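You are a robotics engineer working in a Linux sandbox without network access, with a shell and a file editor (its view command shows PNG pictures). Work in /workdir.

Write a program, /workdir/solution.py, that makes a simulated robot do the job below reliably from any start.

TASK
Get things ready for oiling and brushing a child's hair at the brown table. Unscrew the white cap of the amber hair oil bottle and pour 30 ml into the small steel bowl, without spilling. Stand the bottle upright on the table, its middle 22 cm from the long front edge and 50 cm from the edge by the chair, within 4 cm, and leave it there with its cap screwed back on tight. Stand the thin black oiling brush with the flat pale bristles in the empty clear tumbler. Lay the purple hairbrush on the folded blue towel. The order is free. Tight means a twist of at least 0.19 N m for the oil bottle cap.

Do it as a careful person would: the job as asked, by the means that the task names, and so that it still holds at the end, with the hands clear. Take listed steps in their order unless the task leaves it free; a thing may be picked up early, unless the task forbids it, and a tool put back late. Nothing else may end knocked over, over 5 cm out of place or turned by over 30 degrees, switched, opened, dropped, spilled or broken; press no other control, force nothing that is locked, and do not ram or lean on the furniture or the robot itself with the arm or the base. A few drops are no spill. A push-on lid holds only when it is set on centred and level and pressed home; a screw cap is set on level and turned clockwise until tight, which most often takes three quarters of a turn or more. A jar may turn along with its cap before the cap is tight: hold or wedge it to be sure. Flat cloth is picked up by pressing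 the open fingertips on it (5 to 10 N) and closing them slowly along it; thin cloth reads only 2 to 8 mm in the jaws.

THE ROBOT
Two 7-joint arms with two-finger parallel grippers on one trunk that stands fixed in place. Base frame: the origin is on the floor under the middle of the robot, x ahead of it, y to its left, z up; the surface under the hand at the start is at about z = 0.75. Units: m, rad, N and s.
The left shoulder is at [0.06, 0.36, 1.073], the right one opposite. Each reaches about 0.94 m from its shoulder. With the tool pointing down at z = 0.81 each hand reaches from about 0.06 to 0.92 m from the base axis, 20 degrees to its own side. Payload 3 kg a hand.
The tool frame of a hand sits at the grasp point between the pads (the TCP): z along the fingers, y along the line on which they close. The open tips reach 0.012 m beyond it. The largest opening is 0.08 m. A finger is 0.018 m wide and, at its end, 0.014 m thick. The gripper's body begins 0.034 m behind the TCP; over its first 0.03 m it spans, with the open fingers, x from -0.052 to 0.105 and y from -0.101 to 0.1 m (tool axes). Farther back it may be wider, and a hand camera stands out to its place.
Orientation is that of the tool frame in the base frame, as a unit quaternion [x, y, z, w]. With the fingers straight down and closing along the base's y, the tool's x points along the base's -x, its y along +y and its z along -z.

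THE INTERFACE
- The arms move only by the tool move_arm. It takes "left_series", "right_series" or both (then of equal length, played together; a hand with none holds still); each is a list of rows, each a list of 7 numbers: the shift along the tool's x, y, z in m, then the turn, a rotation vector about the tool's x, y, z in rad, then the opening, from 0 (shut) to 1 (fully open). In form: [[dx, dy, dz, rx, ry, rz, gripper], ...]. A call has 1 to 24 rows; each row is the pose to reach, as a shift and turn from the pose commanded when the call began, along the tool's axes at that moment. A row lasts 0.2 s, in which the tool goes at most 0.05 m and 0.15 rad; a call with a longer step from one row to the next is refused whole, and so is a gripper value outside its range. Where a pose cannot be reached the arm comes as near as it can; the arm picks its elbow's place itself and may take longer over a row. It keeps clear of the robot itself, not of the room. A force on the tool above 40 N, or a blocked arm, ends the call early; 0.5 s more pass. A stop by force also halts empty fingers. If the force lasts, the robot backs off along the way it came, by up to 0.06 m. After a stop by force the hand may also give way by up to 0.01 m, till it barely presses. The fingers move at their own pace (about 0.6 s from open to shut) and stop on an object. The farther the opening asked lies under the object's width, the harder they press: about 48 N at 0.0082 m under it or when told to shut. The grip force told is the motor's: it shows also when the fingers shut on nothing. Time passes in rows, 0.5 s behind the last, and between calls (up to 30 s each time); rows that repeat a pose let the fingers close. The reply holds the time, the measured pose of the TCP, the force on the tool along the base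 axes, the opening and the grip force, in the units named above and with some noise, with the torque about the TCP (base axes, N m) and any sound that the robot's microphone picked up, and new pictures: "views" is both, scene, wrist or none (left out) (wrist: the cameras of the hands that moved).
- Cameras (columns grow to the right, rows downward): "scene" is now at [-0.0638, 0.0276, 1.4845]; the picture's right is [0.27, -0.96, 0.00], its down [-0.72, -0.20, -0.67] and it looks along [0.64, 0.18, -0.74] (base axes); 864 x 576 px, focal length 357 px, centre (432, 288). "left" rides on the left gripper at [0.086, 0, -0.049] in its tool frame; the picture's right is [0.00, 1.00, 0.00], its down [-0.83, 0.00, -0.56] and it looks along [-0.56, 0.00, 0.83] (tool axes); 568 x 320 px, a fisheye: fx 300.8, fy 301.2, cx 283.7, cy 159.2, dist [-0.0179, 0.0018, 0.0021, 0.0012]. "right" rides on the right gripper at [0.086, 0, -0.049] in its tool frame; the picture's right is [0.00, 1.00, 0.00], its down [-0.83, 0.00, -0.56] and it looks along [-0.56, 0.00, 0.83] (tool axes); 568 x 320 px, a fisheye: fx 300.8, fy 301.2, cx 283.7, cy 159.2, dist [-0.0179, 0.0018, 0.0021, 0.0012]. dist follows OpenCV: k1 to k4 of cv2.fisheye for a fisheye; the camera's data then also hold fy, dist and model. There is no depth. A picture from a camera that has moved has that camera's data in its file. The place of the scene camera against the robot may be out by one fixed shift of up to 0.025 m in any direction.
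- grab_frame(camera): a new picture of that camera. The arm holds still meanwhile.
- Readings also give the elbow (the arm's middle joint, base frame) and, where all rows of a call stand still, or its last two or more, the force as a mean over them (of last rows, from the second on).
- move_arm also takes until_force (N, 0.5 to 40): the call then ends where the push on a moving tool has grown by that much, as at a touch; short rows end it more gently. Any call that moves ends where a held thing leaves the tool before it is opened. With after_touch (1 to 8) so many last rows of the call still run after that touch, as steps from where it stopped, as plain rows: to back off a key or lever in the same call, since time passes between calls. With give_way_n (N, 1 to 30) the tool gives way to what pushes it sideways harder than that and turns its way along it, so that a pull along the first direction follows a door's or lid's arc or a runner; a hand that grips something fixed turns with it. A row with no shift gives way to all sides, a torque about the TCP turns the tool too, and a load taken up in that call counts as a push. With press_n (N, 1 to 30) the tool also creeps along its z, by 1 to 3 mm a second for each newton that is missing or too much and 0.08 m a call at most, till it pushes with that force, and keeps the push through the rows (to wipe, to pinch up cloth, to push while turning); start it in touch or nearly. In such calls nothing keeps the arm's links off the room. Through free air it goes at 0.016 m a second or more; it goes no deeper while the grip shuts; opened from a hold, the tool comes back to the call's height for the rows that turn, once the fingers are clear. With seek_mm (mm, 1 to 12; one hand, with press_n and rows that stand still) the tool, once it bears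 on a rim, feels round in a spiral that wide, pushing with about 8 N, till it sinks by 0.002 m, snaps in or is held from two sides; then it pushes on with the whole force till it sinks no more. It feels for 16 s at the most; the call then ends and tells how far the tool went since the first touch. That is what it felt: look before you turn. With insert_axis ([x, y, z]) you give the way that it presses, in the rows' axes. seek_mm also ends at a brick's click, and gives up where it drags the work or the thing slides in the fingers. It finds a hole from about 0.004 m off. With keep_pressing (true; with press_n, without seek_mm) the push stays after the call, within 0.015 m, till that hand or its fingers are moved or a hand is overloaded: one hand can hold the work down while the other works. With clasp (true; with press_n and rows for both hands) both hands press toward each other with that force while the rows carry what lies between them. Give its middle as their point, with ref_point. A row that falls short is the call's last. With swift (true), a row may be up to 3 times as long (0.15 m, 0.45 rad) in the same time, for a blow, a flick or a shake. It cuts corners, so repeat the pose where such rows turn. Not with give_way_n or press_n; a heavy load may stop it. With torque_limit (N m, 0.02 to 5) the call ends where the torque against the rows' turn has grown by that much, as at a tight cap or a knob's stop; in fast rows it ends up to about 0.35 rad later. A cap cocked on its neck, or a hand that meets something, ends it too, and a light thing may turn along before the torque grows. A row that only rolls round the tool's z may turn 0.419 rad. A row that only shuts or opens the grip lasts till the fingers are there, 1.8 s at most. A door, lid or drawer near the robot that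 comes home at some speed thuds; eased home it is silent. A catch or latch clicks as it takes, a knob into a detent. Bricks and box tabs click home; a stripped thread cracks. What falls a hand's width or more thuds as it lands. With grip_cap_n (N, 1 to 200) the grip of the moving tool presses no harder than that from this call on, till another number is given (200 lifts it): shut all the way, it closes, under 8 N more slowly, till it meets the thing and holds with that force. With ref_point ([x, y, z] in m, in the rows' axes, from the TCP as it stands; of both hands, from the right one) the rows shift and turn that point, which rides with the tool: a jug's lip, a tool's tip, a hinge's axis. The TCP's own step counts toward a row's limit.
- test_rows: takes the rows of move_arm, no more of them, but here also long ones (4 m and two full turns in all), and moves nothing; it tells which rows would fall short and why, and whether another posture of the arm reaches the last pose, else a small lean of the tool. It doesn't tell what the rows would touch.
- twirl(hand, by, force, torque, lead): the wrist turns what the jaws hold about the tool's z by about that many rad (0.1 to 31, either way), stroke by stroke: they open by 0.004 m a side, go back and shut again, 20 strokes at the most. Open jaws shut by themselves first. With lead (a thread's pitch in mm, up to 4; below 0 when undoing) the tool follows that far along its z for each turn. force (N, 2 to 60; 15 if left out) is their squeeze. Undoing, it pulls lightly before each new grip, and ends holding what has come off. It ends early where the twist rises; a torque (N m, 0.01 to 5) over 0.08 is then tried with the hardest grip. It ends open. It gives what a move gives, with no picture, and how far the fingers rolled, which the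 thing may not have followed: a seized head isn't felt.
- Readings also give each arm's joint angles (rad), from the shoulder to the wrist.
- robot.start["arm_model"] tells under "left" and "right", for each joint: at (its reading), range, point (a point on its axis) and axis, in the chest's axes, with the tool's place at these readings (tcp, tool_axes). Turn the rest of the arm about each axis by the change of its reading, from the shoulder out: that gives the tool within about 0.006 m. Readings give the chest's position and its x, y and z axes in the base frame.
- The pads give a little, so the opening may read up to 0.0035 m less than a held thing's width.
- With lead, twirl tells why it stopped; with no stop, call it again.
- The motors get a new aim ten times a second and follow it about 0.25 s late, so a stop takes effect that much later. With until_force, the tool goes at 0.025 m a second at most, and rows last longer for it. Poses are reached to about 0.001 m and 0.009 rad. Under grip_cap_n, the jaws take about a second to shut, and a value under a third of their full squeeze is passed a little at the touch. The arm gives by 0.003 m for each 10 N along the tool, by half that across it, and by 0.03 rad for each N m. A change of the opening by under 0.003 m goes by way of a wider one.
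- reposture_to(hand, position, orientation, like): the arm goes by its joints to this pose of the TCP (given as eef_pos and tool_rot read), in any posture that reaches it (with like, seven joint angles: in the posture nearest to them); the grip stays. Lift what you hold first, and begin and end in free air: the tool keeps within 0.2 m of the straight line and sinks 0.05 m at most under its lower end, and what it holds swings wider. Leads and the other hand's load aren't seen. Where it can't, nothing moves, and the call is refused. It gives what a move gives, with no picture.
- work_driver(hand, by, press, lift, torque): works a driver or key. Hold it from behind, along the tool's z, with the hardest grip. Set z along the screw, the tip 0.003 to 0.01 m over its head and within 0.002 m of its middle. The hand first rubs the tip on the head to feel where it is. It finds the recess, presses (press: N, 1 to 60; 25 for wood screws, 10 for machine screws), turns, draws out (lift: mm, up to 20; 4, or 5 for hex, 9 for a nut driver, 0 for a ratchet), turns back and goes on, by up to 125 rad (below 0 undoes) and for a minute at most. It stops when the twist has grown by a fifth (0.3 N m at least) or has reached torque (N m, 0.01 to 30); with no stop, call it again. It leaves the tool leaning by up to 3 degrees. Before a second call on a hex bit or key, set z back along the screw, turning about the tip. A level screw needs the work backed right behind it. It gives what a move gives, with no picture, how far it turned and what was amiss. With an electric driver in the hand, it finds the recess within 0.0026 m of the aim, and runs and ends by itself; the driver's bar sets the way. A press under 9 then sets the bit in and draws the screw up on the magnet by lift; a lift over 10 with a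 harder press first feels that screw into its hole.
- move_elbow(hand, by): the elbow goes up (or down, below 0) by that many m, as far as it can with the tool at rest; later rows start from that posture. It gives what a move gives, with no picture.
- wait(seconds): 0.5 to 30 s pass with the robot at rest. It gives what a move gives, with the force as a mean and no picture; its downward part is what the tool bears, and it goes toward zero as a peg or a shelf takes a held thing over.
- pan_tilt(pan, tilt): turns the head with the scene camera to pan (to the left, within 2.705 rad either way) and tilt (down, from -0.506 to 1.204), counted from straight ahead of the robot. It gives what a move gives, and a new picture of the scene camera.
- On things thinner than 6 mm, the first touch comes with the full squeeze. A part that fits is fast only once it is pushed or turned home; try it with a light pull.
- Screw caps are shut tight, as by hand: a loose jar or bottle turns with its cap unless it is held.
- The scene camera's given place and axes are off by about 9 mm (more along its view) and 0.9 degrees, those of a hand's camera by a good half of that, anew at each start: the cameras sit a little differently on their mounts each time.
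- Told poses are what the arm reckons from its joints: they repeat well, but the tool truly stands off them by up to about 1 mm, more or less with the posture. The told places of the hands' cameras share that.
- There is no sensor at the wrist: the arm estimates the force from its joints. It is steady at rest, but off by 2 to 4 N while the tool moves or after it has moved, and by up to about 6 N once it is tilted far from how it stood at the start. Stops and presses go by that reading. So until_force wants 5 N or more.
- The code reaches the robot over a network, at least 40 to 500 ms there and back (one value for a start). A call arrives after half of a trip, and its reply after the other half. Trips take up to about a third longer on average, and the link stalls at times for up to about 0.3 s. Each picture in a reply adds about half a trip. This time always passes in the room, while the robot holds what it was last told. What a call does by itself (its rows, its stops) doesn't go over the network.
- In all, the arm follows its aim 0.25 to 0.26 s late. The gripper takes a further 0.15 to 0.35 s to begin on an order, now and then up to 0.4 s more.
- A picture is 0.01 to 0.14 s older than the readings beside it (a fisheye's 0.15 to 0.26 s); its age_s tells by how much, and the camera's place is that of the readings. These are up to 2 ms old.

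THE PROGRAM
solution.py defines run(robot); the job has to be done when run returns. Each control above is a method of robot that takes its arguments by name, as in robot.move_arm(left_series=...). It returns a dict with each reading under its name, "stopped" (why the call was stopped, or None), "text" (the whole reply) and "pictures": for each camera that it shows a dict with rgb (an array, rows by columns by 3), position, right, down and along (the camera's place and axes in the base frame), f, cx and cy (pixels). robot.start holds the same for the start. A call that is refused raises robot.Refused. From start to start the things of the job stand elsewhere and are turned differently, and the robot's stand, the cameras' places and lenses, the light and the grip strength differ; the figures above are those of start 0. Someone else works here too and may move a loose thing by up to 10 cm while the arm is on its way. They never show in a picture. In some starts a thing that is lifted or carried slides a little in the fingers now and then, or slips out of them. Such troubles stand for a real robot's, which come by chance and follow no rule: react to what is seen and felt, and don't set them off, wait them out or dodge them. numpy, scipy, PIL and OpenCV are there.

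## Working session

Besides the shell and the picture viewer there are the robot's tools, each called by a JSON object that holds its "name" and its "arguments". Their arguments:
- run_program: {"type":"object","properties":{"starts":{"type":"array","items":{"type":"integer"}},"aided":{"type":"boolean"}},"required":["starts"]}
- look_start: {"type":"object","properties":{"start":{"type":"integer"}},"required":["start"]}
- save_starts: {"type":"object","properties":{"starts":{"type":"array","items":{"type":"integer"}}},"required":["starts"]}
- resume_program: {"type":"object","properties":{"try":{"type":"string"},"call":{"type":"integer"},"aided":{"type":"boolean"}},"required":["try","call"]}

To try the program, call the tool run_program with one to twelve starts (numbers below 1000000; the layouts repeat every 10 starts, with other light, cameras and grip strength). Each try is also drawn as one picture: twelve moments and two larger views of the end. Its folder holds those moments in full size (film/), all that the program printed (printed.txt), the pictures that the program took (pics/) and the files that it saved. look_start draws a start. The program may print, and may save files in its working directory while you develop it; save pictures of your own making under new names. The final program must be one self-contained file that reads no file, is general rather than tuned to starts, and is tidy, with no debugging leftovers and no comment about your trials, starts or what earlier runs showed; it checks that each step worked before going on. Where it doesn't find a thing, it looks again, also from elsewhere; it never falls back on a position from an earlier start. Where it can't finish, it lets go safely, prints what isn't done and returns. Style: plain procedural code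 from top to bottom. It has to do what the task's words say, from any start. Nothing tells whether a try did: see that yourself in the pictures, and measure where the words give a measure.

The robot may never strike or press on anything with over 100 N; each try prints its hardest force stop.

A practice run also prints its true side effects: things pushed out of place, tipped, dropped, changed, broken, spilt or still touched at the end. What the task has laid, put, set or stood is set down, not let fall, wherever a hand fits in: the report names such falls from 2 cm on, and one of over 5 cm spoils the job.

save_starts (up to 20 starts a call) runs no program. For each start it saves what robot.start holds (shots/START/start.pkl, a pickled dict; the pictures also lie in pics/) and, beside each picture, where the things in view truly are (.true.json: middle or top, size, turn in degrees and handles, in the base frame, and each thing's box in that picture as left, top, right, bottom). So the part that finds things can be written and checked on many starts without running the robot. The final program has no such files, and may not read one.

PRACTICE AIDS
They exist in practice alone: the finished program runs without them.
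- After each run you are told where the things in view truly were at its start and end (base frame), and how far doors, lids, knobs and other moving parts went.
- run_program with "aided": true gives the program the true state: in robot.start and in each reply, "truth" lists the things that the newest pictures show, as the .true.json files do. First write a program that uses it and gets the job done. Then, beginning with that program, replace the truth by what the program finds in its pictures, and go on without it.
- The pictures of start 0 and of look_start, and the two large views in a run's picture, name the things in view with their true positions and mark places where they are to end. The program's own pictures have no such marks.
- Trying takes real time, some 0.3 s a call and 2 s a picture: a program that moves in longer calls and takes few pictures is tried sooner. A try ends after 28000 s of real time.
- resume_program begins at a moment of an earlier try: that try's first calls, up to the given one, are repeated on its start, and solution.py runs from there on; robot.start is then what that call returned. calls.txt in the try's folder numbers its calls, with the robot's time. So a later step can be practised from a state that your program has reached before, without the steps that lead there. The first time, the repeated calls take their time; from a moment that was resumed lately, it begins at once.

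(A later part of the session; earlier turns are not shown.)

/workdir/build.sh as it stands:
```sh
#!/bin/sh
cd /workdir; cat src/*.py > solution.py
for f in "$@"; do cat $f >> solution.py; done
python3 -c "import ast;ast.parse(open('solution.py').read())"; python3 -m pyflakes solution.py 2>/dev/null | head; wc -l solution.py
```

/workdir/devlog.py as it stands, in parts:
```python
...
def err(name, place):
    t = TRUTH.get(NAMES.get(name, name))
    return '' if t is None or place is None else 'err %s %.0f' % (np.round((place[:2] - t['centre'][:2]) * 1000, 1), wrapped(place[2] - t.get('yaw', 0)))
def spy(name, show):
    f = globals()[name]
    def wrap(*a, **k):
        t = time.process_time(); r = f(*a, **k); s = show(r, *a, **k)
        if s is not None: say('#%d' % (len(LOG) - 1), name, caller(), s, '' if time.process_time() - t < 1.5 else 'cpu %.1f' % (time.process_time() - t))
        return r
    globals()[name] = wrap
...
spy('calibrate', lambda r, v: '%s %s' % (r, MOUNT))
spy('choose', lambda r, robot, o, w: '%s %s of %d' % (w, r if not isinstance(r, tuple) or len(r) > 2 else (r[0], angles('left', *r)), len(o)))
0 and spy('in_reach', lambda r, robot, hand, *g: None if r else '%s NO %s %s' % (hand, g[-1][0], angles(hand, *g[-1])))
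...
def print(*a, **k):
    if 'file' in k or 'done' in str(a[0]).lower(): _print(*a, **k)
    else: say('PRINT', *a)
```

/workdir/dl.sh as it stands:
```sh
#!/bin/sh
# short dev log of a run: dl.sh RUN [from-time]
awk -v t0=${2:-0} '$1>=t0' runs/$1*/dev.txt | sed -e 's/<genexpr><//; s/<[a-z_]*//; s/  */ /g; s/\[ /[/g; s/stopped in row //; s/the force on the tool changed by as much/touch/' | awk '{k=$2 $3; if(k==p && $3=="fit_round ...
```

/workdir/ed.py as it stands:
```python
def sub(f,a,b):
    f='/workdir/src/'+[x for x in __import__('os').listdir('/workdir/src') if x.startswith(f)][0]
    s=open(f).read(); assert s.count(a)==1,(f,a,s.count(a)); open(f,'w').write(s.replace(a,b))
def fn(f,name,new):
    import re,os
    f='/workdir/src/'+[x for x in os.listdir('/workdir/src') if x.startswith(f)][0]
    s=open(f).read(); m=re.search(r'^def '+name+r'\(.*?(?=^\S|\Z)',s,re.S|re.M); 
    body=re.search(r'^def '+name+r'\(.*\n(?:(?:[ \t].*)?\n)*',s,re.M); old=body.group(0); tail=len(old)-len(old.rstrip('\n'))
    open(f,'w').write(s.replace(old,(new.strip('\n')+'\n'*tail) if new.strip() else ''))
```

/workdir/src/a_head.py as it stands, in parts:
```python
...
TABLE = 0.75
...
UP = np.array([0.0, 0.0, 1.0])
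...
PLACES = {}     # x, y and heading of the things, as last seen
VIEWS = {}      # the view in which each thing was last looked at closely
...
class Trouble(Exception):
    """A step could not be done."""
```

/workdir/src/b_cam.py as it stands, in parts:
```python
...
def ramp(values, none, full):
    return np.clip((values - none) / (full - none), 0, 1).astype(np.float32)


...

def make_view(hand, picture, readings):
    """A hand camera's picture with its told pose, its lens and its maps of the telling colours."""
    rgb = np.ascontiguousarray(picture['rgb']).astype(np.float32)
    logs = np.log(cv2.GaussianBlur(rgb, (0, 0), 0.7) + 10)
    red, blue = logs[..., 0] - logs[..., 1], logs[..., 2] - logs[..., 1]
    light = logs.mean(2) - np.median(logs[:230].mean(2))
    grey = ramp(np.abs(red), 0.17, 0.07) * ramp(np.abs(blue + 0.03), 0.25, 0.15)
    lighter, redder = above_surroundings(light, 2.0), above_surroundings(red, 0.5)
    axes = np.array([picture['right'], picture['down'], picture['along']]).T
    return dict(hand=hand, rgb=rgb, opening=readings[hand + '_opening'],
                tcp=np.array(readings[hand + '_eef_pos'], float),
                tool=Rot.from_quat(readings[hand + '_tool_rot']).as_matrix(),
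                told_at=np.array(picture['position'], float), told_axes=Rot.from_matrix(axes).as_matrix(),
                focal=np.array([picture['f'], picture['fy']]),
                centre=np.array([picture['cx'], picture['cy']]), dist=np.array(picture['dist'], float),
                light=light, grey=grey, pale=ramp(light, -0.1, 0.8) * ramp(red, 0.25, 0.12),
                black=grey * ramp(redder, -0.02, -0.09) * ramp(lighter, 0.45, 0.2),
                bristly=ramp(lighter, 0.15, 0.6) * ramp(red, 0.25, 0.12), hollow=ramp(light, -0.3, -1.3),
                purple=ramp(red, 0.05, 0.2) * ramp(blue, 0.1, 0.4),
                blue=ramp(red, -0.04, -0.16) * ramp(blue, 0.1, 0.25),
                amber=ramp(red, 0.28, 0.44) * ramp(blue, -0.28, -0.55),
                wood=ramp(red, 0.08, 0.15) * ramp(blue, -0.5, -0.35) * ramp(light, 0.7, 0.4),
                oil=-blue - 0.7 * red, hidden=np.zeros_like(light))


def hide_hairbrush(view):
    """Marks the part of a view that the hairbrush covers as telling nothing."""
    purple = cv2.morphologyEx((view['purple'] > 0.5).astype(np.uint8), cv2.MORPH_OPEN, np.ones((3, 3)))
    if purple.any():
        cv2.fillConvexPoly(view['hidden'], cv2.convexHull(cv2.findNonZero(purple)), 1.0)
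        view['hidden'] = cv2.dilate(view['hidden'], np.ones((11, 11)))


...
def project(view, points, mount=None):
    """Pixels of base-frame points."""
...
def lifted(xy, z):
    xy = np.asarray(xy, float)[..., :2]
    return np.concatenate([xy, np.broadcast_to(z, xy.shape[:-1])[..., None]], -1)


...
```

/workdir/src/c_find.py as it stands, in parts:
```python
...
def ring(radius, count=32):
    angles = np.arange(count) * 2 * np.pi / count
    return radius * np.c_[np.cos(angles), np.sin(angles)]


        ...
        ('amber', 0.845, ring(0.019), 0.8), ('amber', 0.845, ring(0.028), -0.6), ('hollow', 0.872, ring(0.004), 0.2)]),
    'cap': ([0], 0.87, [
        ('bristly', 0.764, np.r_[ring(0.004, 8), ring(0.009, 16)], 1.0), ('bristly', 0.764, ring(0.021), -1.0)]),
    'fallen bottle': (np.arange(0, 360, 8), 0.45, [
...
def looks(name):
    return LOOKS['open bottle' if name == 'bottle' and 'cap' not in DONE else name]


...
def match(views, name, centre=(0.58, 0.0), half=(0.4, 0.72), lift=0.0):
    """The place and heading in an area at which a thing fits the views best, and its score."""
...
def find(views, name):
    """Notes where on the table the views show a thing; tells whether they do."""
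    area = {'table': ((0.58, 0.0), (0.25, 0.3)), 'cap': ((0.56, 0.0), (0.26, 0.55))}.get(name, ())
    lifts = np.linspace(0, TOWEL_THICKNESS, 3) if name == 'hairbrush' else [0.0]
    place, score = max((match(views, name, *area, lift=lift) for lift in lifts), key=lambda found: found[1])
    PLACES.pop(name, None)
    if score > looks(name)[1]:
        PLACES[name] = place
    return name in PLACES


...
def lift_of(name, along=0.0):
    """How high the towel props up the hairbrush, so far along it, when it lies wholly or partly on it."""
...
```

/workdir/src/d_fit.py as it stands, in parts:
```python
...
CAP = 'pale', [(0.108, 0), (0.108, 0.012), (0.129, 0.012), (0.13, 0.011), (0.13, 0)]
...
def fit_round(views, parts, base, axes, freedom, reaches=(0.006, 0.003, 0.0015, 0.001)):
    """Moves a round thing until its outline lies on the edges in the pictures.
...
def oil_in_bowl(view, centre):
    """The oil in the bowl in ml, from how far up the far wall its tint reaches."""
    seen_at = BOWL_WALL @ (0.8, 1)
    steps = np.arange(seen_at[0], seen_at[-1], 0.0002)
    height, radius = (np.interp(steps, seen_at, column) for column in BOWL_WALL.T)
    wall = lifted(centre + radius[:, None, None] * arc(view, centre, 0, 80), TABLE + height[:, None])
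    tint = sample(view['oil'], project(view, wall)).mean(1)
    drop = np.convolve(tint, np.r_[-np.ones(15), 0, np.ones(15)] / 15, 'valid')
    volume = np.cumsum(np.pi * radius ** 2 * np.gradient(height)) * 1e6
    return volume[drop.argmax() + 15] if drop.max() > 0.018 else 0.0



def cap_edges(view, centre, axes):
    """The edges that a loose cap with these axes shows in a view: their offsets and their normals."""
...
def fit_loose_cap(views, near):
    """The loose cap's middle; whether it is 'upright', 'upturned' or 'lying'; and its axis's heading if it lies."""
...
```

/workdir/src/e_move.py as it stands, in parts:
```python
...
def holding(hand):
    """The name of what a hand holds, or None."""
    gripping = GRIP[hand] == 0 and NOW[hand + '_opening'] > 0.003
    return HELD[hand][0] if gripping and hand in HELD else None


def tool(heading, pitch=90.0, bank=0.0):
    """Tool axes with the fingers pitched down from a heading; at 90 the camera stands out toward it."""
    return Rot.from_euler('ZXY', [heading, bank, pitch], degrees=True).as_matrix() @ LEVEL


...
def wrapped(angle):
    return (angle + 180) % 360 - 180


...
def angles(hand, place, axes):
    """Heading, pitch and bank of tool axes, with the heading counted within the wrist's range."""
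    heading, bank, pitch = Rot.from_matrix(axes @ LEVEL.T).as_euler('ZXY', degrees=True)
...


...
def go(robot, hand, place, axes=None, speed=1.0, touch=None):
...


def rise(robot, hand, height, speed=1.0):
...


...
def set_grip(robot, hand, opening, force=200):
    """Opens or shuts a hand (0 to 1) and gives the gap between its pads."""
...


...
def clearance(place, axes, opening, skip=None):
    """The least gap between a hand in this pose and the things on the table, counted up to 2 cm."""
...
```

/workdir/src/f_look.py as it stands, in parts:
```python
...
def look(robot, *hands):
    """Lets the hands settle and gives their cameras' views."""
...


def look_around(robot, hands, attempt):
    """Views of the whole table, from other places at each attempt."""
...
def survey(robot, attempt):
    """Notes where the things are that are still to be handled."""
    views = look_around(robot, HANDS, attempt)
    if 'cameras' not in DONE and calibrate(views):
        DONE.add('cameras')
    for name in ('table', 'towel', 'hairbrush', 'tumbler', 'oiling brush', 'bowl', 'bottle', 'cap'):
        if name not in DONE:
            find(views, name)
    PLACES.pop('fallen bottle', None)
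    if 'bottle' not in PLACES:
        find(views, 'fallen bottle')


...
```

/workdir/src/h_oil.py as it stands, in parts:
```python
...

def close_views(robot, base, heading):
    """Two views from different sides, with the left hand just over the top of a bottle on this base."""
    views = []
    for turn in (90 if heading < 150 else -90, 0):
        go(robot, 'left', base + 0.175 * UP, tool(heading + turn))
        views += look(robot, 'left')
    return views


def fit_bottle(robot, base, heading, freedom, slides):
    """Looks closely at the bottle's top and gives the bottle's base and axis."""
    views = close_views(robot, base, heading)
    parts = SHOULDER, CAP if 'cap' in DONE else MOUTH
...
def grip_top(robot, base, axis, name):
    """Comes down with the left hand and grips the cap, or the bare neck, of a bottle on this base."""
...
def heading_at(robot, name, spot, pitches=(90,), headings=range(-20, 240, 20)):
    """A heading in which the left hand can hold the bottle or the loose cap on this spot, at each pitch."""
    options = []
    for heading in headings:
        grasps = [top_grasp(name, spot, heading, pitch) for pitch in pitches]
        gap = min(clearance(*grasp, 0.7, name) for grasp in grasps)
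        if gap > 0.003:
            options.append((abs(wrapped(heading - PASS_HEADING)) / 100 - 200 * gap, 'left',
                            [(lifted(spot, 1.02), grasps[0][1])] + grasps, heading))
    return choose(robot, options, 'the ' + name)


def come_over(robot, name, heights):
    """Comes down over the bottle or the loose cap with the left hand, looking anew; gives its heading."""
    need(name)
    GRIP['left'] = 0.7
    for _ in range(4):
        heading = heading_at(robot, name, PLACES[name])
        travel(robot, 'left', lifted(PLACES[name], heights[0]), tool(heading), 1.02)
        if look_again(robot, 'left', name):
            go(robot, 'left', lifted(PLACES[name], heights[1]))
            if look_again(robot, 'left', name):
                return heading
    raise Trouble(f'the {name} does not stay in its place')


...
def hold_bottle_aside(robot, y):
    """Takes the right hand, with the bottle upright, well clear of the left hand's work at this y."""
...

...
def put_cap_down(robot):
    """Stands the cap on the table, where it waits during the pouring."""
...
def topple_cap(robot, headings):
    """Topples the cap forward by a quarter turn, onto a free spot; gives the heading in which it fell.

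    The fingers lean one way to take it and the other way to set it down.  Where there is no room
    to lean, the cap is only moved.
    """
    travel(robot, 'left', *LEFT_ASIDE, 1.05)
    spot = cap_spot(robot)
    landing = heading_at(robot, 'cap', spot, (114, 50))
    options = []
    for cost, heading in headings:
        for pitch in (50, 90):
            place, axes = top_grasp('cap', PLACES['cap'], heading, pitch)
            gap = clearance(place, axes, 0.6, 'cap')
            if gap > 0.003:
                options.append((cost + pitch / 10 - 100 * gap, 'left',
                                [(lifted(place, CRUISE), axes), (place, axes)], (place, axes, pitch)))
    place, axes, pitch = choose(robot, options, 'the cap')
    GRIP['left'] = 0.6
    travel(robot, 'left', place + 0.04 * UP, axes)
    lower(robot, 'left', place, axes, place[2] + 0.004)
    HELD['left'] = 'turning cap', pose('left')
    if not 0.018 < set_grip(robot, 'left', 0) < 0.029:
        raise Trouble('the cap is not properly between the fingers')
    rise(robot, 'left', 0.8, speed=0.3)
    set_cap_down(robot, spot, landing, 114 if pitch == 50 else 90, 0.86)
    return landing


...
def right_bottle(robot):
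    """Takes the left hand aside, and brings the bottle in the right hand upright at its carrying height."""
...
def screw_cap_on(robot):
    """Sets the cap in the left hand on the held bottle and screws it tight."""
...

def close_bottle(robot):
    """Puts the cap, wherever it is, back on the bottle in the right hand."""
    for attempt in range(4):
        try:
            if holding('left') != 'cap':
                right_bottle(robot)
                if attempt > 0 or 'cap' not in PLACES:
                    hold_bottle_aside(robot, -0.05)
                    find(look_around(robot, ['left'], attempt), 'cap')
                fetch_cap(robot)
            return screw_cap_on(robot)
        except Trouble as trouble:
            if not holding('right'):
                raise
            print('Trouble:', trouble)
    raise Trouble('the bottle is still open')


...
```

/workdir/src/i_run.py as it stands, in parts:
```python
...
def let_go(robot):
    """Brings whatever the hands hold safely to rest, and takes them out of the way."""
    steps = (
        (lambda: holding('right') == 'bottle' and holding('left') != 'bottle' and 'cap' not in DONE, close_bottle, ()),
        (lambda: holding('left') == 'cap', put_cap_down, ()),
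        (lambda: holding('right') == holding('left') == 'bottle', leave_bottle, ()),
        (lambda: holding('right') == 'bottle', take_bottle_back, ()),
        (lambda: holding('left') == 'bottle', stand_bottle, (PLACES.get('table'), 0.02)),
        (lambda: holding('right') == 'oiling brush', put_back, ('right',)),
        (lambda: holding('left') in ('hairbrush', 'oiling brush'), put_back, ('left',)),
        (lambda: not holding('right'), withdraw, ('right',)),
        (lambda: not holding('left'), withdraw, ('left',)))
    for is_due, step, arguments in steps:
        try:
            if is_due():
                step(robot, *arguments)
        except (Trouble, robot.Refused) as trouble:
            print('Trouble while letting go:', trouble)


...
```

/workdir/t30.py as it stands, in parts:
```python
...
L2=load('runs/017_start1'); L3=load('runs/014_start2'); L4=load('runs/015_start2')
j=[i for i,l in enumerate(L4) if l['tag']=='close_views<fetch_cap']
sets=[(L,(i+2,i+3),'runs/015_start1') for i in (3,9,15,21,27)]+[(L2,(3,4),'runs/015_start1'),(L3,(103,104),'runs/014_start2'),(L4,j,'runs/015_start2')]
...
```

View /workdir/v/a.png

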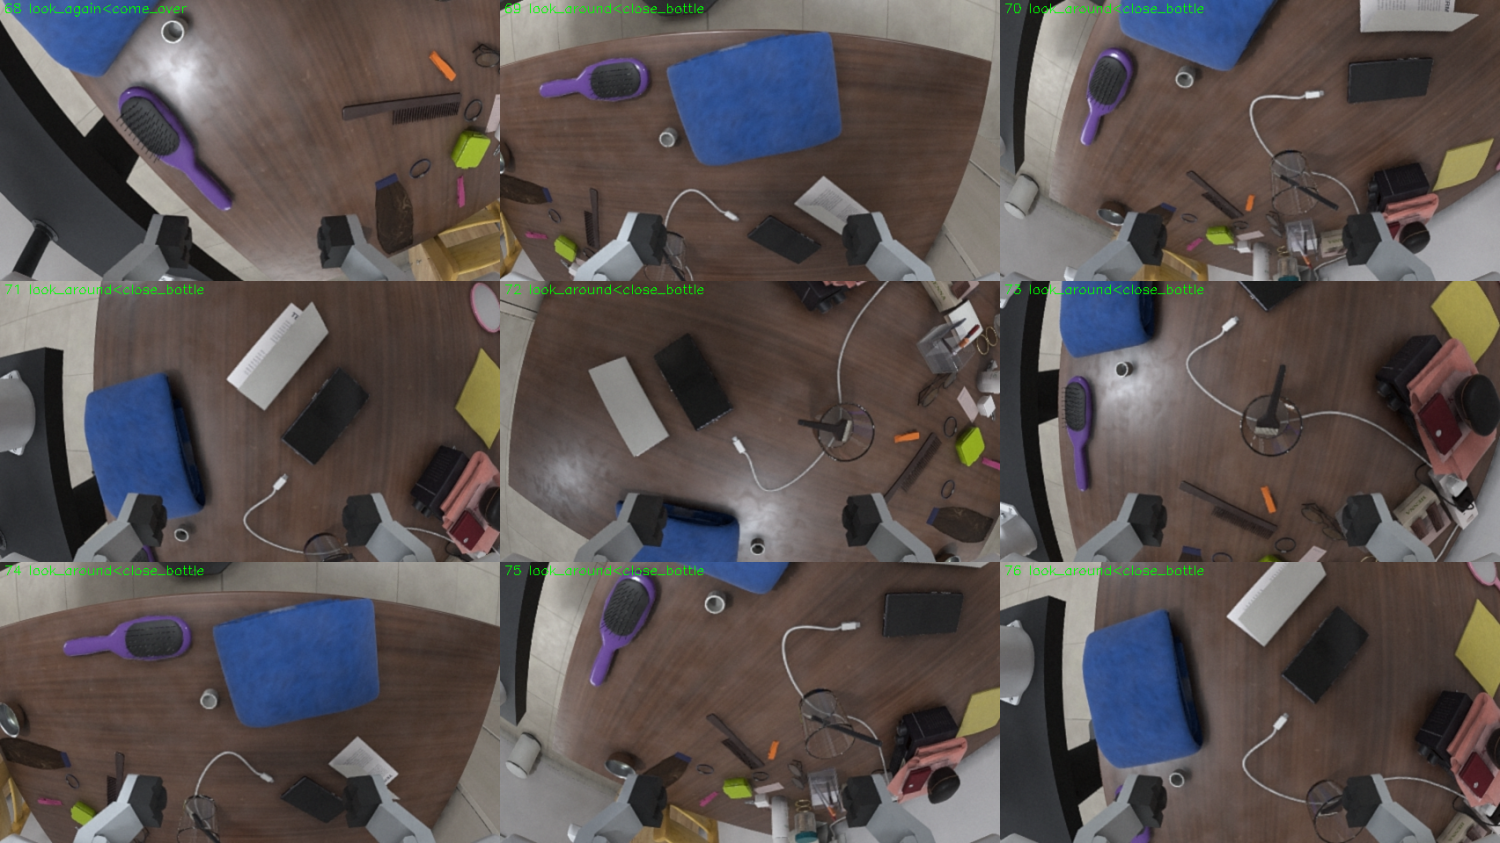

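```bash
cd /workdir && cat > e1.py <<'EOF'
from ed import *
sub('b', '''def make_view(hand, picture, readings):''', '''def without_holes(values):
    """The patches in which a map is high, each filled in."""
    patches, _ = cv2.findContours((values > 0.3).astype(np.uint8), cv2.RETR_EXTERNAL, cv2.CHAIN_APPROX_SIMPLE)
    return cv2.drawContours(np.zeros_like(values), patches, -1, 1.0, -1)


def make_view(hand, picture, readings):''')
sub('b', '''    axes = np.array([picture['right']''', '''    bristly = ramp(lighter, 0.15, 0.6) * ramp(red, 0.25, 0.12)
    axes = np.array([picture['right']''')
sub('b', '''bristly=ramp(lighter, 0.15, 0.6) * ramp(red, 0.25, 0.12), hollow''', '''bristly=bristly, white=without_holes(bristly), hollow''')
sub('c', '''    'cap': ([0], 0.87, [
        ('bristly', 0.764, np.r_[ring(0.004, 8), ring(0.009, 16)], 1.0), ('bristly', 0.764, ring(0.021), -1.0)]),''',
'''    'cap': ([0], 0.6, [
        ('white', 0.77, np.r_[ring(0.004, 8), ring(0.009, 16)], 1.0), ('white', 0.77, ring(0.021), -1.0)]),''')
sub('c', '''    area = {'table': ((0.58, 0.0), (0.25, 0.3)), 'cap': ((0.56, 0.0), (0.26, 0.55))}.get(name, ())''',
'''    area = ((0.58, 0.0), (0.25, 0.3)) if name == 'table' else ()''')
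sub('f', "'bowl', 'bottle', 'cap'):", "'bowl', 'bottle'):")
fn('f', 'look_again', '''
def look_again(robot, hand, name):
    """Notes where a hand's camera shows a thing now; tells whether it has stayed where it was."""
    views = look(robot, hand)
    if name == 'towel':
        hide_hairbrush(views[0])
    before = PLACES[name]
    (near, near_score), (far, far_score) = (match(views, name, before, half, lift_of(name, -0.04))
                                            for half in (0.012, 0.03 if name == 'cap' else 0.14))
    place, score = (far, far_score) if far_score > near_score + 0.05 else (near, near_score)
    if score < looks(name)[1]:
        raise Trouble(f'the {name} is no longer to be seen')
    PLACES[name], VIEWS[name] = place, views[0]
    turn = wrapped(2 * (place[2] - before[2])) / 2 if name == 'towel' else wrapped(place[2] - before[2])
    return np.linalg.norm(place[:2] - before[:2]) < 0.015 and abs(turn) < 10
''')
fn('h', 'close_views', '''
def close_views(robot, base, heading):
    """Two views from different sides, with the left hand just over the top of a bottle on this base."""
    place, side = base + 0.175 * UP, 1 if heading < 150 else -1
    turns = [turn for turn in side * np.array([90, -90, 60, -60, 30, -30])
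             if min(clearance(place, tool(heading + share * turn), 0.7) for share in (0.3, 0.6, 1)) > 0.003]
    views = []
    for turn in turns[:1] + [0]:
        go(robot, 'left', place, tool(heading + turn))
        views += look(robot, 'left')
    return views
''')
sub('h', '''    if not 0.018 < set_grip(robot, 'left', 0) < 0.029:
        raise''', '''    if not 0.018 < set_grip(robot, 'left', 0) < 0.029:
        set_grip(robot, 'left', 0.6)
        raise''')
fn('h', 'fetch_cap', '''
def inspect_cap(robot):
    """Looks closely at the loose cap; gives the views, the way it lies and the heading of its axis."""
    hold_bottle_aside(robot, PLACES['cap'][1])
    heading = come_over(robot, 'cap', (0.98, 0.85))
    views = close_views(robot, lifted(PLACES['cap'], TABLE - 0.108), heading)
    centre, posture, axis = fit_loose_cap(views, PLACES['cap'])
    PLACES['cap'] = np.r_[centre[:2], 0]
    return views, posture, axis


def seek_cap(robot, attempt):
    """Looks over the table for the loose cap, and closely at each white spot in turn."""
    hold_bottle_aside(robot, -0.05)
    views = look_around(robot, ['left'], attempt)
    for _ in range(5):
        PLACES['cap'], _ = match(views, 'cap', (0.56, 0.05), (0.25, 0.45))
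        for view in views:
            cv2.circle(view['hidden'], project(view, lifted(PLACES['cap'], 0.76)).astype(int).tolist(), 25, 1, -1)
        try:
            return inspect_cap(robot)
        except Trouble:
            del PLACES['cap']
    raise Trouble('the cap is not to be seen')


def fetch_cap(robot, attempt):
    """Picks the loose cap up from the table with the left hand, open end down."""
    views, posture, axis = inspect_cap(robot) if attempt == 0 and 'cap' in PLACES else seek_cap(robot, attempt)
    fell = None
    for _ in range(6):
        if posture == 'upright':
            break
        headings = range(-20, 240, 20) if posture == 'upturned' else (axis, axis + 180)
        onward = [heading for heading in headings if fell is not None and abs(wrapped(heading - fell)) < 50]
        fell = topple_cap(robot, onward if onward and posture == 'lying' else headings)
        views, posture, axis = inspect_cap(robot)
    base = lifted(PLACES['cap'], TABLE - 0.108)
    base, _, share = fit_round(views, (CAP,), base, np.eye(3), (0.005, 0.005, 0.001, 0, 0, 0))
    if posture != 'upright' or share < 0.4:
        raise Trouble('the cap does not stand upright')
    grip_top(robot, base, UP, 'cap')
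    rise(robot, 'left', 0.8, speed=0.3)
    rise(robot, 'left', 1.0, speed=0.6)
''')
sub('h', "    for cost, heading in headings:\n        for pitch in (50, 90):", "    for heading in headings:\n        for pitch in (50, 90):")
sub('h', "(cost + pitch / 10 - 100 * gap,", "(pitch / 10 - 100 * gap,")
fn('h', 'close_bottle', '''
def close_bottle(robot):
    """Puts the cap, wherever it is, back on the bottle in the right hand."""
    for attempt in range(3):
        try:
            if holding('left') == 'turning cap':
                put_cap_down(robot)
            if not holding('left'):
                right_bottle(robot)
                fetch_cap(robot, attempt)
            return screw_cap_on(robot)
        except Trouble as trouble:
            if not holding('right'):
                raise
            print('Trouble:', trouble)
    raise Trouble('the bottle is still open')
''')
sub('i', "(lambda: holding('left') == 'cap', put_cap_down, ()),", "(lambda: holding('left') in ('cap', 'turning cap'), put_cap_down, ()),")
sub('d', "else 0.0\n\n\n\ndef", "else 0.0\n\n\ndef")
EOF
python3 e1.py && python3 - <<'EOF'
s=open('/workdir/devlog.py').read()
s=s.replace("""spy('choose', lambda r, robot, o, w: '%s %s of %d' % (w, r if not isinstance(r, tuple) or len(r) > 2 else (r[0], angles('left', *r)), len(o)))""",
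"""spy('choose', lambda r, robot, o, w: '%s %s of %d' % (w, (r[0], angles('left', *r[:2]).round()) if isinstance(r, tuple) and isinstance(r[0], np.ndarray) else r, len(o)))
spy('fit_loose_cap', lambda r, *a: '%s %s' % (r, err('cap', np.r_[r[0][:2], 0])))""")
open('/workdir/devlog.py','w').write(s)
EOF
./build.sh devlog.py
```

```text
1633 solution.py
```

{"name": "run_program", "arguments": {"starts": [3,4,5], "aided": true}}

```text
start 3: the program ran to its end; ended at 529 s after 267 calls; force stops 0; side effects: none; picture: runs/019_start3/film.png
truly, at the start (base frame, m): hair oil bottle middle [0.576, 0.044, 0.811], turned 103.0 degrees; steel oil bowl middle [0.549, -0.13, 0.769], turned 165.0 degrees; table front strip top [0.478, 0.09, 0.75], turned -90.0 degrees; oiling brush middle [0.409, -0.309, 0.754], turned 35.0 degrees; tumbler middle [0.78, 0.08, 0.798], turned -133.0 degrees; hairbrush middle [0.431, -0.05, 0.77], turned -90.0 degrees; folded hand towel middle [0.476, 0.184, 0.777], turned -2.0 degrees; oil bottle cap middle [0.576, 0.044, 0.869], turned 103.0 degrees; hair piece middle [0.66, -0.375, 0.753], its own corners [[0.641, -0.235, 0.753], [0.621, -0.475, 0.753], [0.693, -0.515, 0.753], [0.679, -0.235, 0.753]], 100% lying open; charging plug middle [0.674, 0.195, 0.753], turned 141.0 degrees; hair band middle [0.725, -0.253, 0.752]; pin box lid middle [0.828, -0.258, 0.774], turned to -0.0 degrees (shut 0.0, open 115.0); talc bottle cap middle [0.972, -0.253, 0.889], turned -36.0 degrees; phone middle [0.746, 0.302, 0.754], turned 141.0 degrees; folded notice middle [0.674, 0.393, 0.765], its own corners [[0.59, 0.358, 0.75], [0.61, 0.342, 0.807], [0.711, 0.466, 0.807], [0.691, 0.482, 0.75]], 53% lying open; pin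 box middle [0.828, -0.257, 0.76], turned -34.0 degrees
truly, at the end (base frame, m): hair oil bottle middle [0.575, -0.035, 0.811], turned 101.0 degrees; steel oil bowl middle [0.549, -0.13, 0.769], turned 165.0 degrees; table front strip top [0.478, 0.09, 0.75], turned -90.0 degrees; oiling brush middle [0.777, 0.105, 0.833], turned -84.0 degrees; tumbler middle [0.779, 0.08, 0.798], turned -134.0 degrees; hairbrush middle [0.474, 0.189, 0.825], turned 5.0 degrees; folded hand towel middle [0.476, 0.184, 0.777], turned -2.0 degrees; folded notice middle [0.674, 0.393, 0.765], its own corners [[0.59, 0.358, 0.75], [0.61, 0.342, 0.807], [0.711, 0.466, 0.807], [0.691, 0.482, 0.75]], 53% lying open; hair piece middle [0.66, -0.375, 0.753], its own corners [[0.641, -0.235, 0.753], [0.621, -0.475, 0.753], [0.693, -0.515, 0.753], [0.679, -0.235, 0.753]], 100% lying open
truly, parts that move: pin box lid turns from 0 (shut) to 115 (open) degrees: -0 at the start, -0 to -0 on the way, -0 at the end; orange hair clip jaw turns from 0 (shut) to 26 (open) degrees: -0 at the start, -0 to -0 on the way, -0 at the end; section clip jaw turns from 0 (shut) to 26 (open) degrees: -0 at the start, -0 to -0 on the way, -0 at the end; card wallet flap turns from 0 (shut) to 170 (open) degrees: -0 at the start, -0 to -0 on the way, -0 at the end; radio tuning knob turns from 0 (shut) to 270 (open) degrees: 0 at the start, 0 to 0 on the way, 0 at the end; trinket box lid turns from 0 (shut) to 105 (open) degrees: -0 at the start, -0 to -0 on the way, -0 at the end; sticker booklet cover turns from 0 (shut) to 180 (open) degrees: -0 at the start, -0 to -0 on the way, -0 at the end; radio volume knob turns from 0 (shut) to 270 (open) degrees: 0 at the start, 0 to 0 on the way, 0 at the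 end
All done.

start 4: the program ran to its end; ended at 565 s after 277 calls; force stops 0; side effects: none; picture: runs/019_start4/film.png
truly, at the start (base frame, m): hair oil bottle middle [0.507, 0.04, 0.811], turned 70.0 degrees; steel oil bowl middle [0.506, -0.086, 0.769], turned -77.0 degrees; table front strip top [0.428, 0.19, 0.75], turned -90.0 degrees; oiling brush middle [0.407, -0.222, 0.754], turned 80.0 degrees; tumbler middle [0.803, 0.098, 0.796], turned -66.0 degrees; hairbrush middle [0.39, 0.043, 0.77], turned 92.0 degrees; folded hand towel middle [0.44, 0.33, 0.777], turned -90.0 degrees; oil bottle cap middle [0.507, 0.04, 0.869], turned 70.0 degrees; hair piece middle [0.61, -0.275, 0.753], its own corners [[0.591, -0.135, 0.753], [0.571, -0.375, 0.753], [0.643, -0.415, 0.753], [0.629, -0.135, 0.753]], 100% lying open; hair band middle [0.675, -0.153, 0.752]; pin box lid middle [0.778, -0.158, 0.774], turned to -0.0 degrees (shut 0.0, open 115.0); section clip jaw middle [0.77, -0.29, 0.758], turned to -0.0 degrees (shut 0.0, open 26.0); section clip middle [0.77, -0.285, 0.751], turned -86.0 degrees; talc bottle cap middle [0.922, -0.153, 0.889], turned -36.0 degrees; pin box middle [0.778, -0.157, 0.76], turned -34.0 degrees; charging plug middle [0.624, 0.295, 0.753], turned 141.0 degrees
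truly, at the end (base frame, m): hair oil bottle middle [0.519, 0.065, 0.811], turned 71.0 degrees; steel oil bowl middle [0.506, -0.086, 0.769], turned -77.0 degrees; table front strip top [0.428, 0.19, 0.75], turned -90.0 degrees; oiling brush middle [0.808, 0.12, 0.832], turned -103.0 degrees; tumbler middle [0.803, 0.098, 0.796], turned -66.0 degrees; hairbrush middle [0.441, 0.325, 0.825], turned 92.0 degrees; folded hand towel middle [0.44, 0.33, 0.777], turned -90.0 degrees; folded notice middle [0.624, 0.493, 0.765], its own corners [[0.54, 0.458, 0.75], [0.56, 0.442, 0.807], [0.661, 0.566, 0.807], [0.641, 0.582, 0.75]], 53% lying open; hair piece middle [0.61, -0.275, 0.753], its own corners [[0.591, -0.135, 0.753], [0.571, -0.375, 0.753], [0.643, -0.415, 0.753], [0.629, -0.135, 0.753]], 100% lying open; charging plug middle [0.624, 0.295, 0.753], turned 141.0 degrees; phone middle [0.696, 0.402, 0.754], turned 141.0 degrees; oil bottle cap middle [0.519, 0.065, 0.869], turned -17.0 degrees
truly, parts that move: pin box lid turns from 0 (shut) to 115 (open) degrees: -0 at the start, -0 to -0 on the way, -0 at the end; section clip jaw turns from 0 (shut) to 26 (open) degrees: -0 at the start, -0 to -0 on the way, -0 at the end; card wallet flap turns from 0 (shut) to 170 (open) degrees: -0 at the start, -0 to -0 on the way, -0 at the end; orange hair clip jaw turns from 0 (shut) to 26 (open) degrees: -0 at the start, -0 to -0 on the way, -0 at the end; trinket box lid turns from 0 (shut) to 105 (open) degrees: -0 at the start, -0 to -0 on the way, -0 at the end; sticker booklet cover turns from 0 (shut) to 180 (open) degrees: -0 at the start, -0 to -0 on the way, -0 at the end; radio tuning knob turns from 0 (shut) to 270 (open) degrees: 0 at the start, 0 to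 0 on the way, 0 at the end; radio volume knob turns from 0 (shut) to 270 (open) degrees: 0 at the start, 0 to 0 on the way, 0 at the end
All done.

start 5: the program ran to its end; ended at 544 s after 282 calls; force stops 0; side effects: none; picture: runs/019_start5/film.png
truly, at the start (base frame, m): hair oil bottle middle [0.481, -0.009, 0.811], turned 81.0 degrees; steel oil bowl middle [0.486, -0.139, 0.769], turned -21.0 degrees; table front strip top [0.428, 0.09, 0.75], turned -90.0 degrees; oiling brush middle [0.416, -0.433, 0.754], turned -105.0 degrees; tumbler middle [0.727, 0.072, 0.798], turned -62.0 degrees; hairbrush middle [0.381, -0.05, 0.77], turned -90.0 degrees; folded hand towel middle [0.406, 0.226, 0.777], turned 92.0 degrees; oil bottle cap middle [0.481, -0.009, 0.869], turned 81.0 degrees; charging plug middle [0.624, 0.195, 0.753], turned 141.0 degrees; hair band middle [0.675, -0.253, 0.752]; hair piece middle [0.61, -0.375, 0.753], its own corners [[0.591, -0.235, 0.753], [0.571, -0.475, 0.753], [0.643, -0.515, 0.753], [0.629, -0.235, 0.753]], 100% lying open
truly, at the end (base frame, m): hair oil bottle middle [0.517, -0.037, 0.811], turned 75.0 degrees; steel oil bowl middle [0.486, -0.139, 0.769], turned -21.0 degrees; table front strip top [0.428, 0.09, 0.75], turned -90.0 degrees; oiling brush middle [0.726, 0.098, 0.833], turned -87.0 degrees; tumbler middle [0.727, 0.072, 0.798], turned -62.0 degrees; hairbrush middle [0.41, 0.231, 0.825], turned -88.0 degrees; folded hand towel middle [0.406, 0.226, 0.777], turned 92.0 degrees; folded notice middle [0.624, 0.393, 0.765], its own corners [[0.54, 0.358, 0.75], [0.56, 0.342, 0.807], [0.661, 0.466, 0.807], [0.641, 0.482, 0.75]], 53% lying open; hair piece middle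 [0.61, -0.375, 0.753], its own corners [[0.591, -0.235, 0.753], [0.571, -0.475, 0.753], [0.643, -0.515, 0.753], [0.629, -0.235, 0.753]], 100% lying open; phone middle [0.696, 0.302, 0.754], turned 141.0 degrees; hair band middle [0.675, -0.253, 0.752]; charging plug middle [0.624, 0.195, 0.753], turned 141.0 degrees
truly, parts that move: pin box lid turns from 0 (shut) to 115 (open) degrees: -0 at the start, -0 to -0 on the way, -0 at the end; orange hair clip jaw turns from 0 (shut) to 26 (open) degrees: -0 at the start, -0 to -0 on the way, -0 at the end; section clip jaw turns from 0 (shut) to 26 (open) degrees: -0 at the start, -0 to -0 on the way, -0 at the end; card wallet flap turns from 0 (shut) to 170 (open) degrees: -0 at the start, -0 to -0 on the way, -0 at the end; trinket box lid turns from 0 (shut) to 105 (open) degrees: -0 at the start, -0 to -0 on the way, -0 at the end; radio tuning knob turns from 0 (shut) to 270 (open) degrees: 0 at the start, 0 to 0 on the way, 0 at the end; sticker booklet cover turns from 0 (shut) to 180 (open) degrees: -0 at the start, -0 to -0 on the way, -0 at the end; radio volume knob turns from 0 (shut) to 270 (open) degrees: 0 at the start, 0 to 0 on the way, 0 at the end
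All done.
```

```bash
cd /workdir && W=130 ./dl.sh 019_start3 | head -120
```

```text
 33.4 #9 calibrate survey True {'left': array([-0.0025, -0.0008, -0.0006, 0.0007, 0.0035, 0.0092]), 'right': array([0.0025, 0.0022
 33.4 #9 match find table [0.57 -0.038 0. ] 0.78 
 33.4 #9 match find towel [0.476 0.188 5. ] 0.71 err [0. 4.] 7 
 33.4 #9 match find hairbrush [0.431 -0.048 270. ] 0.75 err [-0. 2.] 0 cpu 3.2
 33.4 #9 match find hairbrush [0.421 -0.032 270. ] 0.30 err [-10. 18.] 0 cpu 3.3
 33.4 #9 match find hairbrush [0.413 -0.018 270. ] 0.26 err [-18. 32.] 0 cpu 3.4
 33.4 #9 match find tumbler [0.78 0.083 0. ] 0.88 err [0. 3.] 133 cpu 3.9
 33.4 #9 match find oiling brush [0.409 -0.309 34.1667] 0.81 err [-0. 0.] -1 cpu 4.0
 33.4 #9 match find bowl [0.55 -0.131 0. ] 0.81 err [1. -1.] -165 
 33.4 #9 match find bottle [0.578 0.044 0. ] 0.74 err [2. 0.] -103 
 33.4 #9 choose pick_up the hairbrush ('left', -0.05, 180) of 14 
 64.4 #10 match look_again hairbrush [0.43 -0.049 270. ] 0.95 err [-1. 1.] 0 
 67.0 #11 match look_again hairbrush [0.396 -0.087 263. ] 0.92 err [1. 2.] -1 
 74.2 #11 choose pick_up the hairbrush ('left', -0.05, 180) of 20 
 80.2 #12 match look_again hairbrush [0.396 -0.088 263. ] 0.95 err [1. 1.] -1 
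 82.9 #13 match look_again hairbrush [0.396 -0.091 264. ] 0.75 err [1. -2.] 0 
 90.0 #13 lower pick_up False z 0.7667 aim 0.7655 
 91.8 #13 set_grip pick_up left 0.00 -> 0.0264 36.8N 
 95.1 #13 choose carry_hairbrush the towel 180 of 2 
 102.3 #14 towel_misfit carry_hairbrush 0.00010 
 109.4 STOP lower 22 (left hand): the force on the tool changed by as muc [] [0.4259, 0.1838, 0.8216] [0.4498, -0.4202, 1.0999]
 109.4 #14 lower carry_hairbrush True z 0.8216 aim 0.8000 
 115.2 #15 match look_again towel [0.478 0.176 0. ] 0.61 err [2. -8.] 2 
 116.5 #16 match look_again hairbrush [0.474 0.188 5. ] 0.96 err [0. -1.] 0 
 122.0 #16 choose pick_up the oiling brush ('right', -0.06, 180) of 42 
 126.2 #17 match look_again oiling brush [0.41 -0.309 34.1667] 0.91 err [1. 0.] -1 
 129.0 #18 match look_again oiling brush [0.411 -0.309 34.1667] 0.93 err [2. 0.] -1 
 136.3 #18 lower pick_up False z 0.7630 aim 0.7625 
 139.5 #18 set_grip pick_up right 0.00 -> 0.0129 7.6N 
 140.9 #18 set_grip pick_up right 0.00 -> 0.0126 17.2N 
 151.1 #18 choose watch_tumbler look into the tumbler (array([0.752 , 0.2608, 1.05 ]), array([-81., 42., 0.])) of 5 
 157.0 #19 match look_again tumbler [0.78 0.081 0. ] 0.90 err [0. 1.] 133 
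 157.0 #19 choose carry_oiling_brush the tumbler 91.48746936421398 of 6 
 165.0 #20 match look_again tumbler [0.78 0.082 0. ] 0.77 err [0. 2.] 133 
 170.2 #21 match carry_oiling_brush tumbler [0.78 0.081 0. ] 0.67 err [0. 1.] 133 
 177.6 STOP lower 22 (right hand): the force on the tool changed by as mu [] [0.7522, 0.2607, 1.0513] [0.7786, 0.1164, 0.901]
 177.6 #21 lower carry_oiling_brush True z 0.9010 aim 0.8965 
 190.9 #22 match look_again tumbler [0.78 0.081 0. ] 0.92 err [1. 1.] 134 
 196.9 #22 darkened stand_oiling_brush 0.288 
 196.9 #22 choose heading_at the bottle 100 of 13 
 201.3 #23 match look_again bottle [0.575 0.046 0. ] 0.93 err [-1. 2.] -103 
 203.8 #24 match look_again bottle [0.575 0.046 0. ] 0.78 err [-1. 2.] -103 
 212.6 #26 fit_round fit_bottle [0.576 0.0431 0.8676] tilt [0. 0.] q 0.70 err [-0. -0.9 -1.4] 
 219.0 #26 lower grip_top False z 0.8713 aim 0.8716 
 221.0 #26 set_grip grip_top left 0.00 -> 0.0240 36.8N 
 236.2 #26 set_grip pass_bottle right 0.00 -> 0.0423 37.0N 
 248.2 #28 fit_round fit_bottle [0.4896 -0.0197 1.0333] tilt [-0. 0.2] q 0.54 err [0.6 -0.7 -1.7] 
 255.2 #28 lower grip_top False z 1.0377 aim 1.0373 
 257.0 #28 set_grip grip_top left 0.00 -> 0.0240 36.8N 
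 286.7 STOP unscrew_cap it has come off its thread and is still held ['rolled: -5.428'] [0.4893, -0.0193, 1.0453] [0.489, -0.0151,
 300.7 #29 bare_spot cap_spot [0.445 -0.02 ] 
 302.5 #29 choose heading_at the cap 140 of 5 
 314.5 STOP lower 21 (left hand): the force on the tool changed by as muc [] [0.4458, -0.0203, 0.7635] [0.4892, -0.2803, 0.947]
 314.5 #29 lower set_cap_down True z 0.7635 aim 0.7600 
 322.0 #29 choose set_up_pouring the bowl 105 of 6 
 325.7 #29 choose set_up_pouring look into the bowl (array([0.5298, -0.0556, 0.9171]), array([-255., 98., 0.])) of 6 
 329.2 #30 match look_again bowl [0.548 -0.129 0. ] 0.99 err [-1. 1.] -165 
 334.7 #31 match look_again bowl [0.55 -0.127 0. ] 0.99 err [1. 3.] -165 
 337.4 #32 read_oil pour_until_enough 0.0 tilt 69.8 
 340.9 #33 read_oil pour_until_enough 0.0 tilt 80.7 
 342.4 #34 read_oil pour_until_enough 0.0 tilt 81.3 
 343.9 #35 read_oil pour_until_enough 0.0 tilt 82.4 
 345.3 #36 read_oil pour_until_enough 0.0 tilt 82.9 
 346.8 #37 read_oil pour_until_enough 0.0 tilt 83.6 
 348.3 #38 read_oil pour_until_enough 0.0 tilt 84.6 
 349.8 #39 read_oil pour_until_enough 0.0 tilt 85.2 
 351.2 #40 read_oil pour_until_enough 0.0 tilt 85.9 
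 352.7 #41 read_oil pour_until_enough 0.0 tilt 86.6 
 354.2 #42 read_oil pour_until_enough 0.0 tilt 87.6 
 355.7 #43 read_oil pour_until_enough 0.0 tilt 88.2 
 357.1 #44 read_oil pour_until_enough 2.1 tilt 88.7 
 358.6 #45 read_oil pour_until_enough 0.0 tilt 89.1 
 360.1 #46 read_oil pour_until_enough 6.4 tilt 90.3 
 361.6 #47 read_oil pour_until_enough 14.2 tilt 90.3 
 363.1 #48 read_oil pour_until_enough 16.0 tilt 90.7 
 364.6 #49 read_oil pour_until_enough 18.4 tilt 91.5 
 366.1 #50 read_oil pour_until_enough 20.8 tilt 91.5 
 367.5 #51 read_oil pour_until_enough 19.9 tilt 91.3 
 368.9 #52 read_oil pour_until_enough 20.8 tilt 92.5 
 370.4 #53 read_oil pour_until_enough 21.6 tilt 92.4 
 371.9 #54 read_oil pour_until_enough 24.7 tilt 93.0 
 376.7 #55 read_oil pour_until_enough 30.6 tilt 70.1 
 389.5 #55 choose heading_at the cap 140 of 5 
 394.7 #56 match look_again cap [0.444 -0.02 0. ] 1.00 err [-2. 0.] 37 
 397.4 #57 match look_again cap [0.441 -0.018 0. ] 1.00 err [-5. 2.] 37 
 406.1 #59 fit_loose_cap inspect_cap (array([0.445 , -0.021 , 0.7595]), 'upright', None) err [-1. -1.] 37 
 406.1 #59 fit_round fetch_cap [0.4457 -0.0209 0.7597] tilt [0. 0.] q 0.93 err [-0.3 -0.9 -1.3] 
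 413.2 #59 lower grip_top False z 0.7638 aim 0.7637 
 415.0 #59 set_grip grip_top left 0.00 -> 0.0240 37.2N 
 430.8 #60 fit_round cap_slide [0.4995 0.1613 1.0866] tilt [0. 0.] q 0.64 err [-0.5 0.3 -0.4] 
 430.8 #60 cap_slide screw_cap_on -0.0005 
 439.6 #62 fit_round fit_bottle [0.4897 -0.0204 1.0345] tilt [-0.2 0.1] q 0.67 err [-0.3 -1.4 -1.5] 
 446.6 STOP lower 16 (left hand): the force on the tool changed by as muc [] [0.4899, -0.0206, 1.0407] [0.4895, -0.0153, 0.9465]
 446.6 #62 lower screw_cap_on True z 1.0407 aim 1.0339 
 473.3 STOP screw_cap_on the twist at the wrist rose to the torque asked for ['rolled: 4.485'] [0.4902, -0.0197, 1.0379] [0.4895, 
 485.7 #64 fit_round fit_bottle [0.49 -0.0207 1.0329] tilt [-0.1 0. ] q 0.54 err [-0. -0.7 -2.1] 
 492.8 #64 lower grip_top False z 1.0369 aim 1.0369 
 494.6 #64 set_grip grip_top left 0.00 -> 0.0243 37.3N 
 506.3 #64 choose heading_at the bottle 100 of 13 
 517.3 STOP lower 24 (left hand): the force on the tool changed by as muc [] [0.57, -0.038, 0.8717] [0.45, -0.4196, 1.1004]
 517.3 #64 lower stand_bottle True z 0.8717 aim 0.8670 
 522.2 #65 match look_again bottle [0.574 -0.033 0. ] 0.80 err [-1. 2.] -101 
 528.4 END {'towel', 'tumbler', 'bottle', 'bowl', 'oil', 'hairbrush', 'cameras', 'oiling brush', 'cap'}
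```

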